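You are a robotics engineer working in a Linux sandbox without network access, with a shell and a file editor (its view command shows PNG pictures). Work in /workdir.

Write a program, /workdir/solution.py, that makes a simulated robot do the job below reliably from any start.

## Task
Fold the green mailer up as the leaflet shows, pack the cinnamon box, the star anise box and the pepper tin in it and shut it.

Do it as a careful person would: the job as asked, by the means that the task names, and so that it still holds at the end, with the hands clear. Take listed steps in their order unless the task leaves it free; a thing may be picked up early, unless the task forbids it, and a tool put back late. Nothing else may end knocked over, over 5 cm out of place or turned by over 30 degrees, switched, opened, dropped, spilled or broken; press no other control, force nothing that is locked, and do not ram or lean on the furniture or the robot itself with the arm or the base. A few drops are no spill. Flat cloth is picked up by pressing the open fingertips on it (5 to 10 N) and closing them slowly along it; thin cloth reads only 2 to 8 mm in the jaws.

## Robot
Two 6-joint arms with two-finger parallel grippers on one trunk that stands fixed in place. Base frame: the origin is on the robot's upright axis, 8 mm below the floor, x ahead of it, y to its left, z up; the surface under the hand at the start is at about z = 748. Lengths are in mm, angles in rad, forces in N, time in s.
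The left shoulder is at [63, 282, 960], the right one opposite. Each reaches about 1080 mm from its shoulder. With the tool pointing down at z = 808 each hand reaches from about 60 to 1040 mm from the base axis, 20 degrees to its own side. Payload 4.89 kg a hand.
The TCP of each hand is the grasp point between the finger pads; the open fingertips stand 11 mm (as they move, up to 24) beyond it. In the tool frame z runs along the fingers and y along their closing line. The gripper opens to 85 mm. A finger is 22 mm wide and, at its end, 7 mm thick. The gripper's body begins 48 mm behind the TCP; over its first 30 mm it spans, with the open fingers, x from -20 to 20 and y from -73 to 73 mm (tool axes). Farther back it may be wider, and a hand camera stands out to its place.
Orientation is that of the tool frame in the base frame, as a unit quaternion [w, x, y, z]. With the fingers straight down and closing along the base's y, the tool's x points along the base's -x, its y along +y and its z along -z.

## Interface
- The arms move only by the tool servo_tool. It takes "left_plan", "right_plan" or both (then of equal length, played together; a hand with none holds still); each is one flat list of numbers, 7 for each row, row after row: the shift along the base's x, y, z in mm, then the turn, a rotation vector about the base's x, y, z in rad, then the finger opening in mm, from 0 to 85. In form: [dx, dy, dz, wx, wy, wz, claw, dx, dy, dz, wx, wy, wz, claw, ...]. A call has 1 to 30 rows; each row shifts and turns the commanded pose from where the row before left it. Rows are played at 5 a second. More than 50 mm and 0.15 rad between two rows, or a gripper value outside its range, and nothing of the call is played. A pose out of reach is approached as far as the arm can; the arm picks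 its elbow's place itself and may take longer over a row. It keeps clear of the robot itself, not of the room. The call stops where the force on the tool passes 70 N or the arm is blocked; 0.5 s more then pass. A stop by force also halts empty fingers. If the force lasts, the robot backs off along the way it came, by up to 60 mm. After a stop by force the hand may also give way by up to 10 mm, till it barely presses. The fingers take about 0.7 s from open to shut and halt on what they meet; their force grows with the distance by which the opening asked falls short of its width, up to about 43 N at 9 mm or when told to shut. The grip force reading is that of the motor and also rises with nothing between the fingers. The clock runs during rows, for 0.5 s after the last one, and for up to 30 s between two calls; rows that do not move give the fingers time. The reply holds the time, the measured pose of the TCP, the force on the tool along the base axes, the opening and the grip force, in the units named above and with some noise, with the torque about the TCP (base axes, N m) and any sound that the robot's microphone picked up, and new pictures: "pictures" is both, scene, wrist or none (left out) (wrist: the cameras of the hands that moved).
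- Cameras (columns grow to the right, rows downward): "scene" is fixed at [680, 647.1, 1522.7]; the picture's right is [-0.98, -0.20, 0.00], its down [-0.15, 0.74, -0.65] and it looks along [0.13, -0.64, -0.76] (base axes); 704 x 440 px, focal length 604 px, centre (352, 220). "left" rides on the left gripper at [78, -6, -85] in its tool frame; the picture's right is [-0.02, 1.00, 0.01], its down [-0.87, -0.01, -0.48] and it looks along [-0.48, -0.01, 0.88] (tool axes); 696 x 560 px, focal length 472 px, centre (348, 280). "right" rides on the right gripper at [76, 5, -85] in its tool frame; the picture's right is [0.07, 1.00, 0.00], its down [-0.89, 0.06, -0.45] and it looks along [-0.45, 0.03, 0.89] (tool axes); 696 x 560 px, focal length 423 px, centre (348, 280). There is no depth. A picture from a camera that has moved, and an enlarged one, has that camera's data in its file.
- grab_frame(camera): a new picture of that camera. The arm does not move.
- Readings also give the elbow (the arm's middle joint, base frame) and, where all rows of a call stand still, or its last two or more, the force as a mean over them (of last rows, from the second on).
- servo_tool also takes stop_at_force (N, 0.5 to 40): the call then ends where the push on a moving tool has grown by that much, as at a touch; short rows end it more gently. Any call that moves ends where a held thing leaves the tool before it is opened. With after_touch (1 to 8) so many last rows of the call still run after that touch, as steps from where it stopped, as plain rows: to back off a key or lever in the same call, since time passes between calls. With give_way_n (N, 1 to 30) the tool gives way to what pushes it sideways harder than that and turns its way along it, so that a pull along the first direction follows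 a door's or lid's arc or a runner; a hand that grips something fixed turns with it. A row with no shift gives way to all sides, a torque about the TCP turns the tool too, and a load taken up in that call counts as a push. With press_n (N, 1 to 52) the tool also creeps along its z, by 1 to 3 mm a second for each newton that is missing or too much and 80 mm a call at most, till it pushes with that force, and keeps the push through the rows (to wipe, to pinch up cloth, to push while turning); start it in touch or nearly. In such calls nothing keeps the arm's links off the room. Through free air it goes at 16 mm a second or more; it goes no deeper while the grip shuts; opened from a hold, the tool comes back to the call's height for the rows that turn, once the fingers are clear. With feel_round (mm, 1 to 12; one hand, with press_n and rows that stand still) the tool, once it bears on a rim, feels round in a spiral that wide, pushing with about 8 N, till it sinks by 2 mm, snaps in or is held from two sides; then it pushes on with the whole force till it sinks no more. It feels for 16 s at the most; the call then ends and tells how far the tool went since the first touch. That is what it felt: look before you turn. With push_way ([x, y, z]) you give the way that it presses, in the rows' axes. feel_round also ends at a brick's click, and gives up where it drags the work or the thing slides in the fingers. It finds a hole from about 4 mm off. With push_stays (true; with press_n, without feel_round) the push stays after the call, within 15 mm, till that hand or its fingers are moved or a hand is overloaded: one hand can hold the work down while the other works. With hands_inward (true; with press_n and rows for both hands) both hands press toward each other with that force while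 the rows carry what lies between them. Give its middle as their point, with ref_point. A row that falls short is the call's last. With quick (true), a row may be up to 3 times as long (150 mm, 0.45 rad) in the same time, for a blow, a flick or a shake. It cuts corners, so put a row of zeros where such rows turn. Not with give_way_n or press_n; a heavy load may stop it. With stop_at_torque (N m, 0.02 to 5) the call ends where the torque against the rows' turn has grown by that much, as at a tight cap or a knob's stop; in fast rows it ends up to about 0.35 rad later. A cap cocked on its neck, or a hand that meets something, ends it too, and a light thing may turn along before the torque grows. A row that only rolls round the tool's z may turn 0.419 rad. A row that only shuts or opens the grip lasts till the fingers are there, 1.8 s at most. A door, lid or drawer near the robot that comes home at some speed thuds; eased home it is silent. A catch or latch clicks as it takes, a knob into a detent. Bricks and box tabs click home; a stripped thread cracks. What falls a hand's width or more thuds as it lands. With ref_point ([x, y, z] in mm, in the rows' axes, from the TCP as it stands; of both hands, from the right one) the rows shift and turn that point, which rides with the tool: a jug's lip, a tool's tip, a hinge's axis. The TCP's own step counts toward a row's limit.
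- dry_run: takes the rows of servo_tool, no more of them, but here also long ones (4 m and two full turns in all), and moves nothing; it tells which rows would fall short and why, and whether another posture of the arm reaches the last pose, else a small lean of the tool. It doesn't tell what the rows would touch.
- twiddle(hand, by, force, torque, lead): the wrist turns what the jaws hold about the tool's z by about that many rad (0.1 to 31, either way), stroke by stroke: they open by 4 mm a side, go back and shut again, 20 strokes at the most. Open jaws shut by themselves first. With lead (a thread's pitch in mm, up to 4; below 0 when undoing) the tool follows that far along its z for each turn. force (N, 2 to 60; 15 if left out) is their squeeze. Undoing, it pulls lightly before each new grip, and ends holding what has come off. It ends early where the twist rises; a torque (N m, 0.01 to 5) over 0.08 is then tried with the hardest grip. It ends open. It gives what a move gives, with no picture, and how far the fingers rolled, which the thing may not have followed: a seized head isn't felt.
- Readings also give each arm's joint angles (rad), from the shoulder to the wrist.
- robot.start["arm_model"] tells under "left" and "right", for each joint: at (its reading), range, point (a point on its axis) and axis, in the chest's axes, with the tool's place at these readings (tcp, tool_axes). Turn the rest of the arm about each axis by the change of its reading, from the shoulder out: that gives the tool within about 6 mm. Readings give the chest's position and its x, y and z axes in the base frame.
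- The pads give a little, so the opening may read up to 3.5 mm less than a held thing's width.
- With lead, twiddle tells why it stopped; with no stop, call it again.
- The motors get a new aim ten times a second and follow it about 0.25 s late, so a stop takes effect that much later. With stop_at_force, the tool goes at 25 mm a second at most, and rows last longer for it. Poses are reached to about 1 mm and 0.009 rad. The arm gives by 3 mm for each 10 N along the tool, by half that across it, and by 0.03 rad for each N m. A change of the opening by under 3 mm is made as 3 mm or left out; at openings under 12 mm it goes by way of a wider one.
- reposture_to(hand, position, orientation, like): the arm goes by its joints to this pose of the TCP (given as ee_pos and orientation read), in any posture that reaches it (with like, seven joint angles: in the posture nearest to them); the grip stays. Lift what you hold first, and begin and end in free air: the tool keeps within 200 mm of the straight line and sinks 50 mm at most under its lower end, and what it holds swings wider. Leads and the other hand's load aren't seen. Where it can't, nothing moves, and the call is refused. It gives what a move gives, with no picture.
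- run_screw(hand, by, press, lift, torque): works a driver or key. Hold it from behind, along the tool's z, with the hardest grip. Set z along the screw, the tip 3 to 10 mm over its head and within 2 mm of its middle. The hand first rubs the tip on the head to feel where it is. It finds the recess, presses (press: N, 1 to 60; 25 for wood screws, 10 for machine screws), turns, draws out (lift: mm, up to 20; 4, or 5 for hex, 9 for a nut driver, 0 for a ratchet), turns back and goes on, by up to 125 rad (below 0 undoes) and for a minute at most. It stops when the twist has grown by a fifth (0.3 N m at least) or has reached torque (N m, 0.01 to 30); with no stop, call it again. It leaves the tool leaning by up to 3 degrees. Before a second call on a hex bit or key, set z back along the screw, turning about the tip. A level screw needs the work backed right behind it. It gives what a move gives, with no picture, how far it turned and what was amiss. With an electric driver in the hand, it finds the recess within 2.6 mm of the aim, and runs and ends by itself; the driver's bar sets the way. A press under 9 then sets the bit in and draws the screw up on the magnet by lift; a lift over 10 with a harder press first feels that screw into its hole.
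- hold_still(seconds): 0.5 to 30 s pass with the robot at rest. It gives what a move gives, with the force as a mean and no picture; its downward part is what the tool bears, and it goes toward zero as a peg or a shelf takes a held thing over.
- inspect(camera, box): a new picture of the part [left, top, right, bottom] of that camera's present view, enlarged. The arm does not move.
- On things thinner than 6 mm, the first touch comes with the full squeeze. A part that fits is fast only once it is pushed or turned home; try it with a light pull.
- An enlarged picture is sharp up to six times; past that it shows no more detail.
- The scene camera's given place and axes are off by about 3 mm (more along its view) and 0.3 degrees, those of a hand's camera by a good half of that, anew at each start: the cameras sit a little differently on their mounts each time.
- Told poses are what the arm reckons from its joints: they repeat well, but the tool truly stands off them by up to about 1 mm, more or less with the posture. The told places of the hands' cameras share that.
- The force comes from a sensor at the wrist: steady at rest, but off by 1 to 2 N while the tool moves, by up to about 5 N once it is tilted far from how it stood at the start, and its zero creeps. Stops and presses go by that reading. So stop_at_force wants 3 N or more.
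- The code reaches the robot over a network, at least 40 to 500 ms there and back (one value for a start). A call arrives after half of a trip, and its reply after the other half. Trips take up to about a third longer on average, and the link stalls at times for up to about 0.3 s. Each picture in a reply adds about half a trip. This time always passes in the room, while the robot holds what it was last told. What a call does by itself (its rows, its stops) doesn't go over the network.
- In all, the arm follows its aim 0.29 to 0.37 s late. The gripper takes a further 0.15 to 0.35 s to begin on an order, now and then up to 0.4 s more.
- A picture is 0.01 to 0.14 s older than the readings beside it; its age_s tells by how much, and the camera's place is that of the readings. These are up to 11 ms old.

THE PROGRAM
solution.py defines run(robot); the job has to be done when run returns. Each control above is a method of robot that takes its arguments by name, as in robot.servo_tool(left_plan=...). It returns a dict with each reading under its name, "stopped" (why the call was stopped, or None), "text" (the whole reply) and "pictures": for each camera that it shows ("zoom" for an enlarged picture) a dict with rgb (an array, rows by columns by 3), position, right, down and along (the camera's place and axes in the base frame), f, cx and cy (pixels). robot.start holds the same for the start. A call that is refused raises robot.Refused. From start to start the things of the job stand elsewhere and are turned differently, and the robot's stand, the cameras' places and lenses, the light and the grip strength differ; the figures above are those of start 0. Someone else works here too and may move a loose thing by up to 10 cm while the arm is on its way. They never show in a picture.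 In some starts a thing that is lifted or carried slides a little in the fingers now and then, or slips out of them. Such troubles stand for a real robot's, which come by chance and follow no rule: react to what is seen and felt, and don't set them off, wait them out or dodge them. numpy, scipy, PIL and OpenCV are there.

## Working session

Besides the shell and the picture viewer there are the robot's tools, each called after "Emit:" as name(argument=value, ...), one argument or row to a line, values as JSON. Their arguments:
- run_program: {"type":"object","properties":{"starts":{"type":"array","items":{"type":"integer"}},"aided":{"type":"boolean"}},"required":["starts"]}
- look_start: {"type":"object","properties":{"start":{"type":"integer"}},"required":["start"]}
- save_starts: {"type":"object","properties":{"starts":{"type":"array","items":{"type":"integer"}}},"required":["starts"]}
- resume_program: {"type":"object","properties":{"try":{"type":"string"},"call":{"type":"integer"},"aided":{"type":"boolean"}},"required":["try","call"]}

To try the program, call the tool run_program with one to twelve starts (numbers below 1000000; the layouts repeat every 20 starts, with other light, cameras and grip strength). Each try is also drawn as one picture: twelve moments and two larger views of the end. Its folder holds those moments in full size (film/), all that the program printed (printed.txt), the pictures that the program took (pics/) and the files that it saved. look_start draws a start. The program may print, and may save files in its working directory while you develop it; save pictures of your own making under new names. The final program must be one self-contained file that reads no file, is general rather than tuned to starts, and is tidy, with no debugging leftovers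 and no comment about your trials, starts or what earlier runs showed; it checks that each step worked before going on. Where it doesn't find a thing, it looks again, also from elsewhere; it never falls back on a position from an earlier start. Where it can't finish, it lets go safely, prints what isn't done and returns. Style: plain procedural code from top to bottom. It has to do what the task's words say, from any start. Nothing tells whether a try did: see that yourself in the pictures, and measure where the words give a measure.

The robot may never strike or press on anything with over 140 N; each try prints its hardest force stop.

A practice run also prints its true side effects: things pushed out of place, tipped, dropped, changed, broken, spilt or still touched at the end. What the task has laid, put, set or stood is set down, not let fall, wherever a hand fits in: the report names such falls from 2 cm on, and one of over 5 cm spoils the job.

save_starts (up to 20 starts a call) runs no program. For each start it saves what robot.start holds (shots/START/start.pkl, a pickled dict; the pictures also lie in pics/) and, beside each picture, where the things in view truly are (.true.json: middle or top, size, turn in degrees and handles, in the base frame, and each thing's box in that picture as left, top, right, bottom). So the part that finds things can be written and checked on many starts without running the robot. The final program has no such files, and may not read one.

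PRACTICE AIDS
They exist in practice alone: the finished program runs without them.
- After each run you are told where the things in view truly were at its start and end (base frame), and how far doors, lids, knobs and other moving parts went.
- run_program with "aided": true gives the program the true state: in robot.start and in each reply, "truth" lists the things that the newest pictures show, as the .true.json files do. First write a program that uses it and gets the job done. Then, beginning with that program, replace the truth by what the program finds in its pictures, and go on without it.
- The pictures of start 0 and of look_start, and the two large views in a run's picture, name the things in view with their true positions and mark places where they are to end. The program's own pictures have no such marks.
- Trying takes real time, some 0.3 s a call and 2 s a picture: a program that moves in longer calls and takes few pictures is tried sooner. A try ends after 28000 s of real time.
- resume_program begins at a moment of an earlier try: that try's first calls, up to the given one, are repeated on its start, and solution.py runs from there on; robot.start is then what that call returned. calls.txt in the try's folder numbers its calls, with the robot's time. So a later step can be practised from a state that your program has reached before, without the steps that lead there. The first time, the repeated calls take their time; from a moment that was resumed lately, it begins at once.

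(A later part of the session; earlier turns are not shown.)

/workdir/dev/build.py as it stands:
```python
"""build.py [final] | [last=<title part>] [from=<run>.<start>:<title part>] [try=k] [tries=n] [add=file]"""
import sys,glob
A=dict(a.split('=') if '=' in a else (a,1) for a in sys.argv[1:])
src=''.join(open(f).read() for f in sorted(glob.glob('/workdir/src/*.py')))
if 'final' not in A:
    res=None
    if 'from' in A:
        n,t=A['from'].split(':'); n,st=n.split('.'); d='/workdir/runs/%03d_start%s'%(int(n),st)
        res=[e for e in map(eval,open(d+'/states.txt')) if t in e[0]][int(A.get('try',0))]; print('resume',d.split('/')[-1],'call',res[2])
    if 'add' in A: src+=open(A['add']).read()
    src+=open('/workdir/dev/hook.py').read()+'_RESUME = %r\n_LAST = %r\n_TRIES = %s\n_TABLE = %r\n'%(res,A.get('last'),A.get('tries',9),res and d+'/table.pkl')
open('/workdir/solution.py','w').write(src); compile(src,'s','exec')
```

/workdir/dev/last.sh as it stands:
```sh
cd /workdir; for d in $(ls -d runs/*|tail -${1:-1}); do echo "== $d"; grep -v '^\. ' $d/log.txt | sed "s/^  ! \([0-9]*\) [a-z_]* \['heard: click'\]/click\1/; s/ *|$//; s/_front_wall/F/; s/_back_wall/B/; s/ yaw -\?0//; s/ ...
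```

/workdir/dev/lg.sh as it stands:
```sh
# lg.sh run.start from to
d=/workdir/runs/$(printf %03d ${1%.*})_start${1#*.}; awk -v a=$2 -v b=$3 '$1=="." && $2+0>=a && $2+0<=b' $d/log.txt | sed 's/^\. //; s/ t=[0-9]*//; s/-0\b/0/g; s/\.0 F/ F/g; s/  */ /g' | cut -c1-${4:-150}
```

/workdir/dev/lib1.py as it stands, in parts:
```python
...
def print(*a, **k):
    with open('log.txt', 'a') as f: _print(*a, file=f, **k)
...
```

Emit:
run_program(
  starts=[222,224,227,228,229,230],
)

```text
start 222: the program ran to its end; ended at 3388 s after 1847 calls; force stops 2, the hardest at 77 N; side effects: none; picture: runs/059_start222/film.png
truly, at the start (base frame, mm): green mailer middle [685.0, 19.0, 738.0], turned -55.0 degrees; cinnamon box middle [674.0, -313.0, 746.0], turned 80.0 degrees; green mailer inside top [688.0, 21.0, 739.0], turned -55.0 degrees; star anise box middle [550.0, 256.0, 746.0], turned 27.0 degrees; pepper tin middle [645.0, 316.0, 745.0], turned -60.0 degrees; green mailer right front ear middle [678.0, -122.0, 738.0], turned to -0.0 degrees (shut 90.0, open 0.0); green mailer right inner wall middle [792.0, -136.0, 738.0], turned to -0.0 degrees (shut 90.0, open 0.0); green mailer right wall top middle [773.0, -109.0, 738.0], turned to -0.0 degrees (shut 90.0, open 0.0); green mailer left inner wall middle [577.0, 174.0, 738.0], turned to -0.0 degrees (shut 90.0, open 0.0); green mailer right outer wall middle [754.0, -81.0, 738.0], turned to -0.0 degrees (shut 90.0, open 0.0); green mailer left wall top middle [596.0, 146.0, 738.0], turned to -0.0 degrees (shut 90.0, open 0.0); green mailer front wall middle [613.0, -31.0, 738.0], turned to 0.0 degrees (shut 90.0, open 0.0); green mailer left back ear middle [691.0, 159.0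, 738.0], turned to 0.0 degrees (shut 90.0, open 0.0); green mailer left outer wall middle [615.0, 118.0, 738.0], turned to -0.0 degrees (shut 90.0, open 0.0); green mailer left lid wing middle [769.0, 202.0, 738.0], turned to 0.0 degrees (shut 90.0, open 0.0); green mailer right back ear middle [819.0, -24.0, 738.0], turned to 0.0 degrees (shut 90.0, open 0.0)
truly, at the end (base frame, mm): green mailer middle [632.0, 28.0, 738.0], turned -90.0 degrees; cinnamon box middle [767.0, -331.0, 746.0], turned 0.0 degrees; green mailer inside top [636.0, 28.0, 739.0], turned -90.0 degrees; star anise box middle [766.0, 369.0, 746.0], turned 0.0 degrees; pepper tin middle [646.0, 369.0, 745.0], turned -60.0 degrees; green mailer right inner wall middle [633.0, -76.0, 811.0], turned to 7.4 degrees (shut 90.0, open 0.0); green mailer right lid wing middle [685.0, -74.0, 855.0], turned to 1.4 degrees (shut 90.0, open 0.0); green mailer left lid wing middle [684.0, 130.0, 855.0], turned to 0.3 degrees (shut 90.0, open 0.0); green mailer right wall top middle [633.0, -100.0, 788.0], turned to 78.1 degrees (shut 90.0, open 0.0); green mailer tuck flap middle [681.0, 28.0, 936.0], turned to -0.0 degrees (shut 90.0, open 0.0); green mailer left wall top middle [631.0, 115.0, 799.0], turned to 93.5 degrees (shut 90.0, open 0.0); green mailer right front ear middle [600.0, -58.0, 767.0], turned to 93.6 degrees (shut 90.0, open 0.0); green mailer left outer wall middle [631.0, 118.0, 769.0], turned to 89.6 degrees (shut 90.0, open 0.0); green mailer right outer wall middle [633.0, -82.0, 762.0], turned to 50.5 degrees (shut 90.0, open 0.0); green mailer left inner wall middle [631.0, 111.0, 769.0], turned to 85.8 degrees (shut 90.0, open 0.0); green mailer lid middle [685.0, 28.0, 854.0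], turned to 1.4 degrees (shut 90.0, open 0.0)
truly, parts that move: green mailer right front ear turns from 90 (shut) to 0 (open) degrees: -0 at the start, -14.3 to 172 on the way, 93.6 at the end; green mailer right inner wall turns from 90 (shut) to 0 (open) degrees: -0 at the start, -28.6 to 115.5 on the way, 7.4 at the end; green mailer right wall top turns from 90 (shut) to 0 (open) degrees: -0 at the start, -0 to 140.2 on the way, 78.1 at the end; green mailer left inner wall turns from 90 (shut) to 0 (open) degrees: -0 at the start, -0 to 109.1 on the way, 85.8 at the end; green mailer right outer wall turns from 90 (shut) to 0 (open) degrees: -0 at the start, -0.1 to 90.5 on the way, 50.5 at the end; green mailer left wall top turns from 90 (shut) to 0 (open) degrees: -0 at the start, -0.4 to 98.3 on the way, 93.5 at the end; green mailer front wall turns from 90 (shut) to 0 (open) degrees: 0 at the start, 0 to 143.3 on the way, 90.2 at the end; green mailer left back ear turns from 90 (shut) to 0 (open) degrees: 0 at the start, -41.8 to 172 on the way, 89.5 at the end
Trouble in trying to roll and lock the right side: stopped in row 6 (right hand): the force on the tool passed its limit at 77 N (the readings are from after the stop); the commanded pose is now the measured one
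Trouble in trying to roll and lock the right side: stopped in row 3 (right hand): the force on the tool passed its limit at 77 N (the readings are from after the stop); the commanded pose is now the measured one
Stopped, since the tries to roll and lock the right side failed. Not done: roll and lock the right side, pack the star anise box, pack the pepper tin, pack the cinnamon box, fold the right wing, fold the tuck flap, fold the left wing, shut the lid

start 224: the program ran to its end; ended at 1161 s after 453 calls; force stops 0; side effects: none; picture: runs/059_start224/film.png
truly, at the start (base frame, mm): green mailer middle [421.0, 63.0, 735.0], turned -81.0 degrees; cinnamon box middle [483.0, 298.0, 743.0], turned 33.0 degrees; green mailer inside top [425.0, 64.0, 737.0], turned -81.0 degrees; star anise box middle [474.0, -241.0, 742.0], turned -34.0 degrees; pepper tin middle [335.0, 376.0, 743.0], turned 0.0 degrees; green mailer right lid wing middle [590.0, -9.0, 735.0], turned to 0.0 degrees (shut 90.0, open 0.0); mailer leaflet middle [809.0, 82.0, 866.0], turned -84.0 degrees; green mailer right back ear middle [514.0, -31.0, 735.0], turned to 0.0 degrees (shut 90.0, open 0.0); green mailer tuck flap middle [647.0, 99.0, 735.0], turned to -0.0 degrees (shut 90.0, open 0.0); green mailer lid middle [574.0, 87.0, 735.0], turned to -0.0 degrees (shut 90.0, open 0.0); green mailer right inner wall middle [449.0, -111.0, 735.0], turned to -0.0 degrees (shut 90.0, open 0.0); green mailer right wall top middle [444.0, -82.0, 735.0], turned to -0.0 degrees (shut 90.0, open 0.0); green mailer right outer wall middle [439.0, -52.0, 735.0], turned to -0.0 degrees (shut 90.0, open 0.0); green mailer back wall middle [499.0, 75.0, 735.0], turned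 to -0.0 degrees (shut 90.0, open 0.0); green mailer left inner wall middle [394.0, 237.0, 735.0], turned to -0.0 degrees (shut 90.0, open 0.0); green mailer left back ear middle [480.0, 181.0, 735.0], turned to 0.0 degrees (shut 90.0, open 0.0)
truly, at the end (base frame, mm): green mailer right wall top middle [469.0, -69.0, 789.0], turned to 93.2 degrees (shut 90.0, open 0.0); green mailer left wall top middle [467.0, 102.0, 789.0], turned to 93.3 degrees (shut 90.0, open 0.0); green mailer right lid wing middle [470.0, -60.0, 768.0], turned to 93.1 degrees (shut 90.0, open 0.0); green mailer right outer wall middle [469.0, -73.0, 763.0], turned to 89.5 degrees (shut 90.0, open 0.0); green mailer left lid wing middle [469.0, 92.0, 768.0], turned to 93.6 degrees (shut 90.0, open 0.0); green mailer left outer wall middle [467.0, 105.0, 763.0], turned to 89.5 degrees (shut 90.0, open 0.0); green mailer right inner wall middle [469.0, -66.0, 763.0], turned to 86.1 degrees (shut 90.0, open 0.0); green mailer left inner wall middle [467.0, 98.0, 763.0], turned to 85.9 degrees (shut 90.0, open 0.0); green mailer lid middle [469.0, 16.0, 787.0], turned to 91.5 degrees (shut 90.0, open 0.0); green mailer front wall middle [416.0, 16.0, 762.0], turned to 89.3 degrees (shut 90.0, open 0.0); green mailer tuck flap middle [419.0, 16.0, 761.0], turned to 88.0 degrees (shut 90.0, open 0.0); green mailer back wall middle [519.0, 17.0, 762.0], turned to 91.2 degrees (shut 90.0, open 0.0)
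truly, parts that move: green mailer right lid wing turns from 90 (shut) to 0 (open) degrees: 0 at the start, 0 to 172 on the way, 93.1 at the end; green mailer right back ear turns from 90 (shut) to 0 (open) degrees: 0 at the start, -23.7 to 172 on the way, 89.4 at the end; green mailer tuck flap turns from 90 (shut) to 0 (open) degrees: -0 at the start, -1.1 to 115.8 on the way, 88 at the end; green mailer lid turns from 90 (shut) to 0 (open) degrees: -0 at the start, -28.2 to 91.5 on the way, 91.5 at the end; green mailer right inner wall turns from 90 (shut) to 0 (open) degrees: -0 at the start, -0 to 109.1 on the way, 86.1 at the end; green mailer right wall top turns from 90 (shut) to 0 (open) degrees: -0 at the start, -0 to 98.1 on the way, 93.2 at the end; green mailer right outer wall turns from 90 (shut) to 0 (open) degrees: -0 at the start, -0 to 91 on the way, 89.5 at the end; green mailer back wall turns from 90 (shut) to 0 (open) degrees: -0 at the start, -0 to 146.2 on the way, 91.2 at the end

start 227: the program ran to its end; ended at 727 s after 276 calls; force stops 2, the hardest at 78 N; side effects: none; picture: runs/059_start227/film.png
truly, at the start (base frame, mm): green mailer middle [437.0, 43.0, 745.0], turned -99.0 degrees; cinnamon box middle [435.0, 343.0, 753.0], turned 153.0 degrees; green mailer inside top [441.0, 43.0, 747.0], turned -99.0 degrees; star anise box middle [346.0, 267.0, 753.0], turned -74.0 degrees; pepper tin middle [390.0, -273.0, 753.0], turned -78.0 degrees; green mailer right lid wing middle [589.0, -73.0, 745.0], turned to 0.0 degrees (shut 90.0, open 0.0); green mailer right back ear middle [503.0, -70.0, 745.0], turned to 0.0 degrees (shut 90.0, open 0.0); green mailer lid middle [603.0, 16.0, 745.0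], turned to -0.0 degrees (shut 90.0, open 0.0); green mailer back wall middle [521.0, 30.0, 745.0], turned to -0.0 degrees (shut 90.0, open 0.0); green mailer right outer wall middle [419.0, -65.0, 745.0], turned to -0.0 degrees (shut 90.0, open 0.0); green mailer right wall top middle [414.0, -97.0, 745.0], turned to -0.0 degrees (shut 90.0, open 0.0); mailer leaflet middle [800.0, -100.0, 876.0], turned -99.0 degrees; green mailer right inner wall middle [409.0, -128.0, 745.0], turned to -0.0 degrees (shut 90.0, open 0.0); green mailer tuck flap middle [681.0, 4.0, 745.0], turned to -0.0 degrees (shut 90.0, open 0.0); green mailer left inner wall middle [465.0, 215.0, 745.0], turned to -0.0 degrees (shut 90.0, open 0.0); green mailer left lid wing middle [618.0, 106.0, 745.0], turned to 0.0 degrees (shut 90.0, open 0.0)
truly, at the end (base frame, mm): green mailer middle [467.0, -7.0, 745.0], turned -88.0 degrees; cinnamon box middle [435.0, 343.0, 753.0], turned 153.0 degrees; green mailer inside top [472.0, -7.0, 747.0], turned -88.0 degrees; star anise box middle [559.0, 355.0, 753.0], turned 0.0 degrees; pepper tin middle [481.0, -315.0, 753.0], turned -78.0 degrees; green mailer tuck flap middle [533.0, -5.0, 937.0], turned to -0.0 degrees (shut 90.0, open 0.0); green mailer right lid wing middle [532.0, -95.0, 858.0], turned to 1.3 degrees (shut 90.0, open 0.0); green mailer left lid wing middle [524.0, 85.0, 858.0], turned to 5.8 degrees (shut 90.0, open 0.0); green mailer left inner wall middle [463.0, 100.0, 808.0], turned to 5.0 degrees (shut 90.0, open 0.0); green mailer lid middle [529.0, -5.0, 857.0], turned to 1.1 degrees (shut 90.0, open 0.0); green mailer left wall top middle [462.0, 119.0, 782.0], turned to 85.4 degrees (shut 90.0, open 0.0); green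 mailer right front ear middle [436.0, -84.0, 774.0], turned to 93.6 degrees (shut 90.0, open 0.0); green mailer left front ear middle [431.0, 67.0, 774.0], turned to 93.5 degrees (shut 90.0, open 0.0); green mailer right back ear middle [503.0, -80.0, 774.0], turned to 96.6 degrees (shut 90.0, open 0.0); green mailer left outer wall middle [463.0, 97.0, 762.0], turned to 35.8 degrees (shut 90.0, open 0.0); green mailer front wall middle [409.0, -9.0, 774.0], turned to 86.0 degrees (shut 90.0, open 0.0)
truly, parts that move: green mailer right lid wing turns from 90 (shut) to 0 (open) degrees: 0 at the start, 0 to 6.1 on the way, 1.3 at the end; green mailer right back ear turns from 90 (shut) to 0 (open) degrees: 0 at the start, -49.7 to 172 on the way, 96.6 at the end; green mailer lid turns from 90 (shut) to 0 (open) degrees: -0 at the start, -0.3 to 6.6 on the way, 1.1 at the end; green mailer back wall turns from 90 (shut) to 0 (open) degrees: -0 at the start, -0 to 153.6 on the way, 86.3 at the end; green mailer right outer wall turns from 90 (shut) to 0 (open) degrees: -0 at the start, -0 to 1 on the way, -0 at the end; green mailer right wall top turns from 90 (shut) to 0 (open) degrees: -0 at the start, -0 to -0 on the way, 0 at the end; green mailer right inner wall turns from 90 (shut) to 0 (open) degrees: -0 at the start, -0 to -0 on the way, 0 at the end; green mailer tuck flap turns from 90 (shut) to 0 (open) degrees: -0 at the start, -0 to -0 on the way, -0 at the end
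Trouble in trying to roll and lock the left side: stopped in row 5 (left hand): the force on the tool passed its limit at 78 N (the readings are from after the stop); the commanded pose is now the measured one
Trouble in trying to roll and lock the left side: stopped in row 5 (left hand): the force on the tool passed its limit at 77 N (the readings are from after the stop); the commanded pose is now the measured one
Stopped, since the tries to roll and lock the left side failed. Not done: roll and lock the left side, lift the right side, raise the right side, roll and lock the right side, pack the star anise box, pack the pepper tin, pack the cinnamon box, fold the right wing, fold the tuck flap, fold the left wing, shut the lid

start 228: the program ran to its end; ended at 969 s after 426 calls; force stops 0; side effects: none; picture: runs/059_start228/film.png
truly, at the start (base frame, mm): green mailer middle [646.0, 115.0, 749.0], turned -82.0 degrees; cinnamon box middle [636.0, -393.0, 756.0], turned 141.0 degrees; green mailer inside top [650.0, 115.0, 750.0], turned -82.0 degrees; star anise box middle [518.0, 273.0, 756.0], turned 108.0 degrees; pepper tin middle [653.0, 374.0, 756.0], turned 6.0 degrees; green mailer left front ear middle [552.0, 208.0, 749.0], turned to -0.0 degrees (shut 90.0, open 0.0); green mailer left inner wall middle [624.0, 284.0, 749.0], turned to -0.0 degrees (shut 90.0, open 0.0); green mailer left wall top middle [627.0, 255.0, 749.0], turned to -0.0 degrees (shut 90.0, open 0.0); green mailer left outer wall middle [631.0, 225.0, 749.0], turned to -0.0 degrees (shut 90.0, open 0.0); green mailer right inner wall middle [668.0, -55.0, 749.0], turned to -0.0 degrees (shut 90.0, open 0.0); green mailer right front ear middle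 [579.0, -1.0, 749.0], turned to -0.0 degrees (shut 90.0, open 0.0); green mailer left back ear middle [712.0, 230.0, 749.0], turned to 0.0 degrees (shut 90.0, open 0.0); green mailer front wall middle [564.0, 104.0, 749.0], turned to 0.0 degrees (shut 90.0, open 0.0); green mailer right wall top middle [664.0, -26.0, 749.0], turned to -0.0 degrees (shut 90.0, open 0.0); green mailer right outer wall middle [661.0, 4.0, 749.0], turned to -0.0 degrees (shut 90.0, open 0.0); green mailer back wall middle [728.0, 125.0, 749.0], turned to -0.0 degrees (shut 90.0, open 0.0)
truly, at the end (base frame, mm): green mailer left wall top middle [586.0, 104.0, 802.0], turned to 90.7 degrees (shut 90.0, open 0.0); green mailer right wall top middle [593.0, -59.0, 802.0], turned to 90.7 degrees (shut 90.0, open 0.0); green mailer right lid wing middle [593.0, -50.0, 781.0], turned to 92.0 degrees (shut 90.0, open 0.0); green mailer left lid wing middle [588.0, 95.0, 781.0], turned to 92.1 degrees (shut 90.0, open 0.0); green mailer left outer wall middle [586.0, 107.0, 776.0], turned to 89.5 degrees (shut 90.0, open 0.0); green mailer right outer wall middle [593.0, -62.0, 776.0], turned to 89.5 degrees (shut 90.0, open 0.0); green mailer right inner wall middle [592.0, -55.0, 776.0], turned to 88.6 degrees (shut 90.0, open 0.0); green mailer left inner wall middle [587.0, 100.0, 776.0], turned to 88.5 degrees (shut 90.0, open 0.0); green mailer lid middle [590.0, 22.0, 800.0], turned to 91.1 degrees (shut 90.0, open 0.0); green mailer front wall middle [533.0, 20.0, 775.0], turned to 89.5 degrees (shut 90.0, open 0.0); green mailer tuck flap middle [536.0, 20.0, 775.0], turned to 88.4 degrees (shut 90.0, open 0.0); green mailer back wall middle [645.0, 24.0, 776.0], turned to 91.0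 degrees (shut 90.0, open 0.0)
truly, parts that move: green mailer left front ear turns from 90 (shut) to 0 (open) degrees: -0 at the start, -11.5 to 172 on the way, 89.5 at the end; green mailer left inner wall turns from 90 (shut) to 0 (open) degrees: -0 at the start, -0 to 109.3 on the way, 88.5 at the end; green mailer left wall top turns from 90 (shut) to 0 (open) degrees: -0 at the start, -0.4 to 98.3 on the way, 90.7 at the end; green mailer left outer wall turns from 90 (shut) to 0 (open) degrees: -0 at the start, -0.1 to 91.1 on the way, 89.5 at the end; green mailer right inner wall turns from 90 (shut) to 0 (open) degrees: -0 at the start, -0 to 109.6 on the way, 88.6 at the end; green mailer right front ear turns from 90 (shut) to 0 (open) degrees: -0 at the start, -11.5 to 172 on the way, 89.5 at the end; green mailer left back ear turns from 90 (shut) to 0 (open) degrees: 0 at the start, -27.8 to 172 on the way, 89.5 at the end; green mailer front wall turns from 90 (shut) to 0 (open) degrees: 0 at the start, 0 to 141.9 on the way, 89.5 at the end

start 229: the program ran to its end; ended at 1182 s after 546 calls; force stops 0; side effects: none; picture: runs/059_start229/film.png
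truly, at the start (base frame, mm): green mailer middle [584.0, 18.0, 732.0], turned -100.0 degrees; cinnamon box middle [738.0, 213.0, 739.0], turned 139.0 degrees; green mailer inside top [589.0, 18.0, 733.0], turned -100.0 degrees; star anise box middle [603.0, 369.0, 739.0], turned 61.0 degrees; pepper tin middle [618.0, -360.0, 739.0], turned 90.0 degrees; green mailer left inner wall middle [618.0, 202.0, 732.0], turned to -0.0 degrees (shut 90.0, open 0.0); green mailer left front ear middle [523.0, 141.0, 732.0], turned to -0.0 degrees (shut 90.0, open 0.0); green mailer left wall top middle [612.0, 170.0, 732.0], turned to -0.0 degrees (shut 90.0, open 0.0); green mailer right inner wall middle [551.0, -165.0, 732.0], turned to -0.0 degrees (shut 90.0, open 0.0); green mailer right wall top middle [557.0, -133.0, 732.0], turned to -0.0 degrees (shut 90.0, open 0.0); green mailer right outer wall middle [563.0, -100.0, 732.0], turned to -0.0 degrees (shut 90.0, open 0.0); green mailer left outer wall middle [606.0, 136.0, 732.0], turned to -0.0 degrees (shut 90.0, open 0.0); green mailer right front ear middle [484.0, -74.0, 732.0], turned to -0.0 degrees (shut 90.0, open 0.0); green mailer right back ear middle [646.0, -104.0, 732.0], turned to 0.0 degrees (shut 90.0, open 0.0); green mailer left back ear middle [685.0, 111.0, 732.0], turned to 0.0 degrees (shut 90.0, open 0.0); green mailer front wall middle [502.0, 33.0, 732.0], turned to 0.0 degrees (shut 90.0, open 0.0)
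truly, at the end (base frame, mm): green mailer left wall top middle [569.0, 99.0, 792.0], turned to 91.9 degrees (shut 90.0, open 0.0); green mailer right wall top middle [569.0, -74.0, 792.0], turned to 92.1 degrees (shut 90.0, open 0.0); green mailer left lid wing middle [570.0, 89.0, 768.0], turned to 92.6 degrees (shut 90.0, open 0.0); green mailer left outer wall middle [569.0, 102.0, 762.0], turned to 89.6 degrees (shut 90.0, open 0.0); green mailer right lid wing middle [570.0, -64.0, 768.0], turned to 92.4 degrees (shut 90.0, open 0.0); green mailer right outer wall middle [569.0, -77.0, 762.0], turned to 89.6 degrees (shut 90.0, open 0.0); green mailer left inner wall middle [569.0, 95.0, 763.0], turned to 87.4 degrees (shut 90.0, open 0.0); green mailer right inner wall middle [569.0, -70.0, 763.0], turned to 87.3 degrees (shut 90.0, open 0.0); green mailer lid middle [569.0, 13.0, 790.0], turned to 91.5 degrees (shut 90.0, open 0.0); green mailer front wall middle [515.0, 13.0, 762.0], turned to 89.4 degrees (shut 90.0, open 0.0); green mailer tuck flap middle [518.0, 13.0, 761.0], turned to 88.1 degrees (shut 90.0, open 0.0); green mailer back wall middle [622.0, 13.0, 762.0], turned to 91.0 degrees (shut 90.0, open 0.0)
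truly, parts that move: green mailer left inner wall turns from 90 (shut) to 0 (open) degrees: -0 at the start, -0 to 109.2 on the way, 87.4 at the end; green mailer left front ear turns from 90 (shut) to 0 (open) degrees: -0 at the start, -14.9 to 172 on the way, 89.5 at the end; green mailer left wall top turns from 90 (shut) to 0 (open) degrees: -0 at the start, -0.5 to 98 on the way, 91.9 at the end; green mailer right inner wall turns from 90 (shut) to 0 (open) degrees: -0 at the start, -0 to 102.4 on the way, 87.3 at the end; green mailer right wall top turns from 90 (shut) to 0 (open) degrees: -0 at the start, -0 to 98.9 on the way, 92.1 at the end; green mailer right outer wall turns from 90 (shut) to 0 (open) degrees: -0 at the start, -0.1 to 90.7 on the way, 89.6 at the end; green mailer left outer wall turns from 90 (shut) to 0 (open) degrees: -0 at the start, -0.1 to 90.7 on the way, 89.6 at the end; green mailer right front ear turns from 90 (shut) to 0 (open) degrees: -0 at the start, -14.9 to 172 on the way, 89.5 at the end
Trouble in trying to find the mailer and the spices: the cinnamon box could not be put aside

start 230: the program ran to its end; ended at 1053 s after 455 calls; force stops 0; side effects: none; picture: runs/059_start230/film.png
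truly, at the start (base frame, mm): green mailer middle [795.0, 31.0, 732.0], turned -70.0 degrees; cinnamon box middle [718.0, 309.0, 741.0], turned 61.0 degrees; green mailer inside top [799.0, 32.0, 734.0], turned -70.0 degrees; star anise box middle [828.0, 237.0, 739.0], turned 37.0 degrees; pepper tin middle [752.0, -267.0, 741.0], turned 130.0 degrees; green mailer right front ear middle [761.0, -93.0, 732.0], turned to -0.0 degrees (shut 90.0, open 0.0); green mailer left front ear middle [689.0, 103.0, 732.0], turned to -0.0 degrees (shut 90.0, open 0.0); green mailer left inner wall middle [736.0, 192.0, 732.0], turned to -0.0 degrees (shut 90.0, open 0.0); green mailer left wall top middle [746.0, 165.0, 732.0], turned to -0.0 degrees (shut 90.0, open 0.0); green mailer left outer wall middle [757.0, 137.0, 732.0], turned to -0.0 degrees (shut 90.0, open 0.0); green mailer front wall middle [724.0, 5.0, 732.0], turned to 0.0 degrees (shut 90.0, open 0.0); green mailer right inner wall middle [854.0, -131.0, 732.0], turned to -0.0 degrees (shut 90.0, open 0.0); green mailer right wall top middle [844.0, -104.0, 732.0], turned to -0.0 degrees (shut 90.0, open 0.0); green mailer right outer wall middle [834.0, -75.0, 732.0], turned to -0.0 degrees (shut 90.0, open 0.0)
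truly, at the end (base frame, mm): green mailer right wall top middle [748.0, -66.0, 786.0], turned to 91.4 degrees (shut 90.0, open 0.0); green mailer left wall top middle [748.0, 100.0, 786.0], turned to 91.2 degrees (shut 90.0, open 0.0); green mailer right lid wing middle [749.0, -57.0, 765.0], turned to 92.6 degrees (shut 90.0, open 0.0); green mailer right outer wall middle [748.0, -70.0, 759.0], turned to 89.5 degrees (shut 90.0, open 0.0); green mailer left lid wing middle [749.0, 91.0, 765.0], turned to 92.8 degrees (shut 90.0, open 0.0); green mailer left outer wall middle [748.0, 103.0, 759.0], turned to 89.5 degrees (shut 90.0, open 0.0); green mailer right inner wall middle [748.0, -63.0, 760.0], turned to 87.8 degrees (shut 90.0, open 0.0); green mailer left inner wall middle [748.0, 96.0, 760.0], turned to 88.1 degrees (shut 90.0, open 0.0); green mailer front wall middle [698.0, 17.0, 759.0], turned to 89.2 degrees (shut 90.0, open 0.0); green mailer tuck flap middle [701.0, 17.0, 759.0], turned to 88.7 degrees (shut 90.0, open 0.0); green mailer lid middle [748.0, 17.0, 784.0], turned to 90.9 degrees (shut 90.0, open 0.0); green mailer back wall middle [797.0, 17.0, 759.0], turned to 91.3 degrees (shut 90.0, open 0.0)
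truly, parts that move: green mailer right front ear turns from 90 (shut) to 0 (open) degrees: -0 at the start, -11.3 to 172 on the way, 89.4 at the end; green mailer left front ear turns from 90 (shut) to 0 (open) degrees: -0 at the start, -11.3 to 172 on the way, 89.4 at the end; green mailer left inner wall turns from 90 (shut) to 0 (open) degrees: -0 at the start, -0 to 108.6 on the way, 88.1 at the end; green mailer left wall top turns from 90 (shut) to 0 (open) degrees: -0 at the start, -0.4 to 98 on the way, 91.2 at the end; green mailer left outer wall turns from 90 (shut) to 0 (open) degrees: -0 at the start, -0.2 to 91.2 on the way, 89.5 at the end; green mailer front wall turns from 90 (shut) to 0 (open) degrees: 0 at the start, 0 to 141.8 on the way, 89.2 at the end; green mailer right inner wall turns from 90 (shut) to 0 (open) degrees: -0 at the start, -0 to 99.9 on the way, 87.8 at the end; green mailer right wall top turns from 90 (shut) to 0 (open) degrees: -0 at the start, -0 to 98.3 on the way, 91.4 at the end
```

```bash
cd /workdir; for s in 222 229; do awk '{printf "%s", substr($4,1,1)}' runs/059_start$s/calls.txt | sed 's/ss*/&/g' | python3 -c "
import sys,re
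s=sys.stdin.read(); t=re.sub(r's{3,}',lambda m:str(len(m[0])),s); t=re.sub(r'(.{2,60}?)\1{3,}',lambda m:'(%s)x%d'%(m[1],len(m[0])//len(m[1])),t); print(t[:700])"; done; ls runs/059_start222/pics/*.png | wc -l
```

```text
sggsggsgg6ggssgsg7gssgsg7gssgsg7gssgg6gg16gg9h8gg6h3gg13gg8h4gg7h4gg16gg15gg15gg16gg27gg15gg16gg1505gg21gg19gg
sggsggsgg6ggs(sgsg7g)x84ggsggsggsgg6ggssgsg7gssgg6gg14gg9h8gg6h3gg13gg8h4gg7h4gg16gg15gg15gg16gg27gg15gg16gg27ggssgsg12gssggssgsg11gssggssgsg11gssgg13gg6h8gg12gg12h4gg
56
```

```bash
cd /workdir && cat > /tmp/x3.py <<'EOF'

_move = move
def move(*a, **k):
    import inspect
    if len(inspect.stack(0)) > 40: raise SystemExit
    return _move(*a, **k)
EOF
python3 dev/build.py "last=lock the right" tries=1 add=/tmp/x3.py
```

```text
(no output)
```

Emit:
run_program(
  starts=[222,227],
  aided=true,
)

```text
start 222: the program ran to its end; ended at 759 s after 329 calls; force stops 0; side effects: none; picture: runs/060_start222/film.png
truly, at the start (base frame, mm): green mailer middle [685.0, 19.0, 738.0], turned -55.0 degrees; cinnamon box middle [674.0, -313.0, 746.0], turned 80.0 degrees; green mailer inside top [688.0, 21.0, 739.0], turned -55.0 degrees; star anise box middle [550.0, 256.0, 746.0], turned 27.0 degrees; pepper tin middle [645.0, 316.0, 745.0], turned -60.0 degrees; green mailer right front ear middle [678.0, -122.0, 738.0], turned to -0.0 degrees (shut 90.0, open 0.0); green mailer right inner wall middle [792.0, -136.0, 738.0], turned to -0.0 degrees (shut 90.0, open 0.0); green mailer right wall top middle [773.0, -109.0, 738.0], turned to -0.0 degrees (shut 90.0, open 0.0); green mailer left inner wall middle [577.0, 174.0, 738.0], turned to -0.0 degrees (shut 90.0, open 0.0); green mailer right outer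 wall middle [754.0, -81.0, 738.0], turned to -0.0 degrees (shut 90.0, open 0.0); green mailer left wall top middle [596.0, 146.0, 738.0], turned to -0.0 degrees (shut 90.0, open 0.0); green mailer front wall middle [613.0, -31.0, 738.0], turned to 0.0 degrees (shut 90.0, open 0.0); green mailer left back ear middle [691.0, 159.0, 738.0], turned to 0.0 degrees (shut 90.0, open 0.0); green mailer left outer wall middle [615.0, 118.0, 738.0], turned to -0.0 degrees (shut 90.0, open 0.0); green mailer left lid wing middle [769.0, 202.0, 738.0], turned to 0.0 degrees (shut 90.0, open 0.0); green mailer right back ear middle [819.0, -24.0, 738.0], turned to 0.0 degrees (shut 90.0, open 0.0)
truly, at the end (base frame, mm): green mailer middle [627.0, 18.0, 738.0], turned -90.0 degrees; cinnamon box middle [766.0, -331.0, 746.0], turned 0.0 degrees; green mailer inside top [632.0, 18.0, 739.0], turned -90.0 degrees; star anise box middle [766.0, 370.0, 746.0], turned 0.0 degrees; pepper tin middle [646.0, 370.0, 745.0], turned -60.0 degrees; green mailer left lid wing middle [680.0, 120.0, 855.0], turned to 0.5 degrees (shut 90.0, open 0.0); green mailer right lid wing middle [681.0, -83.0, 855.0], turned to 1.4 degrees (shut 90.0, open 0.0); green mailer left wall top middle [627.0, 105.0, 799.0], turned to 93.8 degrees (shut 90.0, open 0.0); green mailer tuck flap middle [679.0, 18.0, 936.0], turned to -0.0 degrees (shut 90.0, open 0.0); green mailer right wall top middle [628.0, -69.0, 799.0], turned to 89.9 degrees (shut 90.0, open 0.0); green mailer left outer wall middle [626.0, 109.0, 769.0], turned to 89.6 degrees (shut 90.0, open 0.0); green mailer right outer wall middle [628.0, -72.0, 769.0], turned to 89.6 degrees (shut 90.0, open 0.0); green mailer left inner wall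 middle [627.0, 102.0, 769.0], turned to 85.5 degrees (shut 90.0, open 0.0); green mailer right inner wall middle [628.0, -65.0, 769.0], turned to 89.4 degrees (shut 90.0, open 0.0); green mailer lid middle [681.0, 18.0, 854.0], turned to 1.3 degrees (shut 90.0, open 0.0); green mailer front wall middle [571.0, 18.0, 768.0], turned to 90.3 degrees (shut 90.0, open 0.0)
truly, parts that move: green mailer right front ear turns from 90 (shut) to 0 (open) degrees: -0 at the start, -14.7 to 172 on the way, 89.5 at the end; green mailer right inner wall turns from 90 (shut) to 0 (open) degrees: -0 at the start, -0 to 109.6 on the way, 89.4 at the end; green mailer right wall top turns from 90 (shut) to 0 (open) degrees: -0 at the start, -0 to 98.2 on the way, 89.9 at the end; green mailer left inner wall turns from 90 (shut) to 0 (open) degrees: -0 at the start, -0 to 109.7 on the way, 85.5 at the end; green mailer right outer wall turns from 90 (shut) to 0 (open) degrees: -0 at the start, -0.1 to 90 on the way, 89.6 at the end; green mailer left wall top turns from 90 (shut) to 0 (open) degrees: -0 at the start, -0.4 to 97.9 on the way, 93.8 at the end; green mailer front wall turns from 90 (shut) to 0 (open) degrees: 0 at the start, 0 to 143.4 on the way, 90.3 at the end; green mailer left back ear turns from 90 (shut) to 0 (open) degrees: 0 at the start, -44.5 to 172 on the way, 89.5 at the end

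start 227: the program ran to its end; ended at 606 s after 231 calls; force stops 0; side effects: none; picture: runs/060_start227/film.png
truly, at the start (base frame, mm): green mailer middle [437.0, 43.0, 745.0], turned -99.0 degrees; cinnamon box middle [435.0, 343.0, 753.0], turned 153.0 degrees; green mailer inside top [441.0, 43.0, 747.0], turned -99.0 degrees; star anise box middle [346.0, 267.0, 753.0], turned -74.0 degrees; pepper tin middle [390.0, -273.0, 753.0], turned -78.0 degrees; green mailer right lid wing middle [589.0, -73.0, 745.0], turned to 0.0 degrees (shut 90.0, open 0.0); green mailer right back ear middle [503.0, -70.0, 745.0], turned to 0.0 degrees (shut 90.0, open 0.0); green mailer lid middle [603.0, 16.0, 745.0], turned to -0.0 degrees (shut 90.0, open 0.0); green mailer back wall middle [521.0, 30.0, 745.0], turned to -0.0 degrees (shut 90.0, open 0.0); green mailer right outer wall middle [419.0, -65.0, 745.0], turned to -0.0 degrees (shut 90.0, open 0.0); green mailer right wall top middle [414.0, -97.0, 745.0], turned to -0.0 degrees (shut 90.0, open 0.0); mailer leaflet middle [800.0, -100.0, 876.0], turned -99.0 degrees; green mailer right inner wall middle [409.0, -128.0, 745.0], turned to -0.0 degrees (shut 90.0, open 0.0); green mailer tuck flap middle [681.0, 4.0, 745.0], turned to -0.0 degrees (shut 90.0, open 0.0); green mailer left inner wall middle [465.0, 215.0, 745.0], turned to -0.0 degrees (shut 90.0, open 0.0); green mailer left lid wing middle [618.0, 106.0, 745.0], turned to 0.0 degrees (shut 90.0, open 0.0)
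truly, at the end (base frame, mm): green mailer middle [454.0, 22.0, 745.0], turned -93.0 degrees; cinnamon box middle [435.0, 343.0, 753.0], turned 153.0 degrees; green mailer inside top [458.0, 21.0, 747.0], turned -93.0 degrees; star anise box middle [559.0, 354.0, 753.0], turned 0.0 degrees; pepper tin middle [481.0, -315.0, 753.0], turned -78.0 degrees; green mailer right lid wing middle [519.0, -72.0, 857.0], turned to 1.3 degrees (shut 90.0, open 0.0); green mailer left lid wing middle [526.0, 109.0, 857.0], turned to 6.8 degrees (shut 90.0, open 0.0); green mailer tuck flap middle [534.0, 18.0, 936.0], turned to 0.0 degrees (shut 90.0, open 0.0); green mailer left inner wall middle [459.0, 123.0, 805.0], turned to 64.9 degrees (shut 90.0, open 0.0); green mailer left wall top middle [460.0, 146.0, 787.0], turned to 41.9 degrees (shut 90.0, open 0.0); green mailer left front ear middle [424.0, 101.0, 774.0], turned to 89.5 degrees (shut 90.0, open 0.0); green mailer right front ear middle [417.0, -52.0, 774.0], turned to 94.2 degrees (shut 90.0, open 0.0); green mailer lid middle [524.0, 18.0, 857.0], turned to 0.5 degrees (shut 90.0, open 0.0); green mailer left outer wall middle [459.0, 124.0, 764.0], turned to 40.8 degrees (shut 90.0, open 0.0); green mailer right back ear middle [486.0, -54.0, 776.0], turned to 96.5 degrees (shut 90.0, open 0.0); green mailer right inner wall middle [445.0, -152.0, 746.0], turned to 0.0 degrees (shut 90.0, open 0.0)
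truly, parts that move: green mailer right lid wing turns from 90 (shut) to 0 (open) degrees: 0 at the start, 0 to 7.1 on the way, 1.3 at the end; green mailer right back ear turns from 90 (shut) to 0 (open) degrees: 0 at the start, -46.4 to 172 on the way, 96.5 at the end; green mailer lid turns from 90 (shut) to 0 (open) degrees: -0 at the start, -0.1 to 6.6 on the way, 0.5 at the end; green mailer back wall turns from 90 (shut) to 0 (open) degrees: -0 at the start, -0 to 152.7 on the way, 82.3 at the end; green mailer right outer wall turns from 90 (shut) to 0 (open) degrees: -0 at the start, -0 to 1.4 on the way, 0.8 at the end; green mailer right wall top turns from 90 (shut) to 0 (open) degrees: -0 at the start, -0 to -0 on the way, 0 at the end; green mailer right inner wall turns from 90 (shut) to 0 (open) degrees: -0 at the start, -0 to -0 on the way, 0 at the end; green mailer tuck flap turns from 90 (shut) to 0 (open) degrees: -0 at the start, -0 to -0 on the way, 0 at the end
```

```bash
cd /workdir && sh dev/last.sh 2 | cut -c1-900
```

```text
== runs/060_start222
prepare @0  | site 626 20 abH [90.7 56.6 61.5] off [ 0.7  0.1 -0.6 -1. ];priseF @60 fw=30;creaseB @86 fw=46 bw=24;raise_lid @106 bw=44;make_room @118 fw=50;standB @134 bw=152 lbe=-23 rbe=-23 |bw 93/152;standF @149 fw=86 bw=91;fold_ears 1 @163 bw=75 rbe=94 rfe=94;fold_ears -1 @181 lbe=94 lfe=93;prise_side -1 @198 liw=19;raise_side -1 @216 low=41;click255;roll_side -1 @234 bw=91 lbe=90 liw=86 low=89 lwt=94;prise_side 1 @263 riw=24;raise_side 1 @282 row=42;click321;roll_side 1 @300 rbe=90 riw=90 rwt=90 row=90;end t=759;
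== runs/060_start227
prepare @0  | site 440 20 abH [80.7 55.6 57.8] off [ 0.2  0.1 -0.1 -1.6];priseF @47 fw=26;creaseB @71 fw=48 bw=26;raise_lid @90 bw=44;make_room @101;standB @105 bw=153 lbe=-24 rbe=-24 |bw 93/153;standF @119 fw=86 bw=92 lfe=-5 rfe=-5;fold_ears 1 @132 bw=76 rbe=97 rfe=94;fold_ears -1 @149 lbe=97 lfe=94;prise_side -1 @166 liw=25;raise_side -1 @183 low=40;roll_side -1 @201 bw=82 lfe=89 liw=65 lwt=42 llw=7 |lwt 90/42 liw 90/65;end t=604;
```

```bash
cd /workdir && sh dev/lg.sh 60.227 204 226 | sed 's/R\[[^]]*\] w[0-9.]* //' | cut -c1-120; echo; sh dev/lg.sh 60.222 303 322 | sed 's/L\[[^]]*\] w[0-9.]* //' | cut -c1-120;  echo; sh dev/lg.sh 60.222 240 250 | sed 's/R\[[^]]*\] w[0-9.]* //' | cut -c1-120; sed -n '298,322p;1795,1808p' runs/059_start222/calls.txt | awk '{printf "%s:%s ", $1,$2}'
```

```text
204 hold_front_wall:12 F[0 -3 28] box 0 2 -1
205 roll_side:22 F[0 -3 29] L[-97 130 95] w0 F[1 0 -1] box 0 2 -1
206 roll_side:23 F[0 -1 26] L[-97 64 122] w0 F[1 1 0] bw=92 box 0 2 -1
207 roll_side:24 F[-1 -2 25] L[-141 92 116] w0 F[2 0 0] box 0 2 -1
208 roll_side:25 F[1 -2 27] L[-155 -1 14] w0 F[0 0 0] box 0 2 -1
209 roll_side:26 F[6 -2 30] L[-96 -1 68] w0 F[-2 1 0] bw=79 liw=32 llw=7 low=83 lwt=4 box 1 3 -1
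210 roll_side:27 F[6 0 26] L[-73 -1 66] w0 F[-6 -7 32] lbe=98 lfe=116 liw=28 low=91 lwt=74 box 1 3 -1
211 roll_side:28 F[5 -1 28] L[-162 -1 73] w60.5 F[-1 0 -1] lbe=97 lfe=94 liw=26 low=50 lwt=38 box 1 3 -1
212 roll_side:29 F[4 -1 27] L[-73 -1 54] w60.9 F[-1 2 2] liw=42 low=90 lwt=71 box 1 3 -1
213 roll_side:31 F[5 -1 27] L[-68 -1 37] w33.2 F[0 0 3] lbe=89 liw=68 low=88 lwt=76 box 1 3 -1
214 roll_side:34 F[4 -1 26] L[-71 -1 13] w23.1 F[0 0 1] lfe=91 liw=94 lwt=72 box 1 3 -1
215 roll_side:37 F[2 0 25] L[-73 -1 13] w19.1 F[1 1 0] bw=80 lfe=89 liw=100 box 1 3 -1
216 roll_side:37 F[3 0 25] L[-76 -1 12] w14.5 F[2 0 -1] liw=106 lwt=70 box 1 3 -1
217 roll_side:37 F[1 0 25] L[-78 -1 13] w10.7 F[2 0 -2] liw=110 low=90 box 0 3 -1
218 roll_side:37 F[0 0 24] L[-77 -1 13] w9.2 F[4 -1 0] box 0 3 -1
219 roll_side:38 F[0 0 24] L[-77 -2 14] w30.4 F[0 1 0] liw=101 lwt=67 box 0 3 -1
220 roll_side:39 F[0 0 23] L[-78 -1 83] w30 F[-1 1 -1] lbe=87 liw=65 low=51 lwt=42 box 0 3 -1
221 roll_side:40 F[1 0 24] L[-78 -1 69] w0 F[-1 1 1] liw=75 low=36 lwt=46 box 0 3 -1
222 roll_side:41 F[3 -2 8] L[-78 -1 68] w0 F[-1 0 0] box 0 2 -1
223 roll_side:41 F[1 -3 30] L[-76 -1 65] w0 F[-1 -6 26] lbe=94 liw=78 box 0 2 -1
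224 roll_side:42 F[0 -3 29] L[-77 0 72] w0 F[-1 0 -1] liw=72 low=37 box 0 2 -1
225 let_go:2 F[0 0 7] box 0 2 -1
226 let_go:3 F[1 -1 3] fw=86 box 0 3 -1

303 hold_front_wall:12 F[2 -3 22] box 0 -1 0
304 roll_side:22 R[110 134 101] w0 F[3 2 -1] F[3 -3 22] box 0 -1 0
305 roll_side:23 R[109 64 128] w0 F[3 4 -2] F[3 -3 22] box 0 -1 0
306 roll_side:24 R[155 95 122] w0 F[3 3 -1] F[3 -3 21] box 0 -1 0
307 roll_side:25 R[168 -1 18] w0 F[4 3 0] F[2 -3 22] box 0 -1 0
308 roll_side:26 R[106 0 73] w0 F[2 2 0] F[3 -3 21] riw=32 row=84 rwt=4 box 0 -1 0
309 roll_side:27 R[83 0 66] w0 F[1 0 16] F[2 -2 21] riw=28 row=89 rwt=98 box 0 -1 0
310 roll_side:28 R[175 0 77] w59.7 F[1 2 0] F[2 -2 21] riw=26 row=49 rwt=52 box 0 -1 0
311 roll_side:29 R[82 0 59] w60 F[1 0 2] F[2 -2 21] riw=39 row=79 rwt=76 box 0 -1 0
312 roll_side:31 R[77 0 42] w33.7 F[1 1 2] F[2 -2 21] rbe=92 rfe=92 riw=44 row=88 rwt=94 box 0 -1 0
313 roll_side:34 R[79 0 20] w25.7 F[-1 2 10] F[3 -2 21] riw=62 rwt=98 box 0 -1 0
314 roll_side:37 R[81 0 19] w22.8 F[-1 2 10] F[3 -2 21] rbe=90 rfe=90 riw=75 rwt=89 box 0 -1 0
315 roll_side:37 R[84 0 19] w15.6 F[-2 0 10] F[2 -2 21] riw=100 rwt=73 box 0 -1 0
316 roll_side:37 R[86 0 18] w12.1 F[-3 2 8] F[3 -2 21] riw=107 rwt=70 box 0 -1 0
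317 roll_side:37 R[87 0 18] w9.2 F[1 2 8] F[2 -2 21] riw=110 row=90 box 0 -1 0
318 roll_side:38 R[87 -1 19] w29.9 F[1 0 0] F[2 -2 21] riw=104 rwt=76 box 0 -1 0
319 roll_side:39 R[88 -1 84] w29.9 F[1 1 -1] F[2 -1 21] box 0 -1 0
320 roll_side:40 R[87 0 75] w0 F[2 0 0] F[2 -2 21] box 0 -1 0
321 roll_side:41 R[86 0 68] w0 F[1 0 16] F[2 -1 20] riw=90 rwt=90 box 0 0 0
322 roll_side:42 R[87 0 78] w0 F[1 0 0] F[2 -2 21] box 0 0 0

240 roll_side:24 F[3 1 21] L[-154 94 120] w0 F[2 0 -1] box 0 0 0
241 roll_side:25 F[3 1 21] L[-169 -2 15] w0 F[1 0 -1] box 0 0 0
242 roll_side:26 F[3 1 21] L[-106 -2 71] w0 F[-1 1 2] liw=27 low=86 lwt=5 box 0 0 0
243 roll_side:27 F[3 2 20] L[-84 -1 67] w0 F[-4 -4 26] lbe=107 lfe=106 liw=17 low=91 lwt=94 box 0 1 0
244 roll_side:28 F[3 1 21] L[-176 -2 75] w60.4 F[0 0 1] bw=91 lbe=94 lfe=93 low=50 lwt=50 box 0 1 0
245 roll_side:29 F[3 1 21] L[-82 -2 57] w60.4 F[0 0 3] liw=29 low=90 lwt=82 box 0 1 0
246 roll_side:31 F[3 1 20] L[-77 -2 40] w33.7 F[0 0 3] lbe=92 lfe=91 liw=41 low=89 lwt=98 box 0 1 0
247 roll_side:34 F[3 2 21] L[-79 -1 19] w25.7 F[4 0 14] lbe=90 lfe=89 liw=63 box 0 1 0
248 roll_side:37 F[2 2 20] L[-81 -1 18] w22.4 F[6 0 14] liw=78 lwt=88 box 0 1 0
249 roll_side:37 F[2 2 20] L[-83 -1 18] w17.7 F[6 0 14] liw=94 lwt=76 box 0 1 0
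250 roll_side:37 F[2 1 21] L[-86 -2 14] w11.2 F[5 0 5] liw=108 lwt=70 box 0 1 0
298:688.5 299:690.5 300:694.1 301:697.1 302:699.2 303:702.2 304:706.4 305:710.6 306:714.0 307:718.4 308:720.4 309:722.5 310:724.6 311:726.2 312:728.0 313:729.8 314:731.6 315:733.3 316:735.1 317:736.9 318:738.6 319:740.5 320:742.4 321:744.3 322:746.2 1795:3270.0 1796:3271.1 1797:3272.5 1798:3274.7 1799:3276.3 1800:3277.3 1801:3279.9 1802:3280.0 1803:3280.2 1804:3283.9 1805:3285.7 1806:3287.3 1807:3289.5 1808:3293.1 
```

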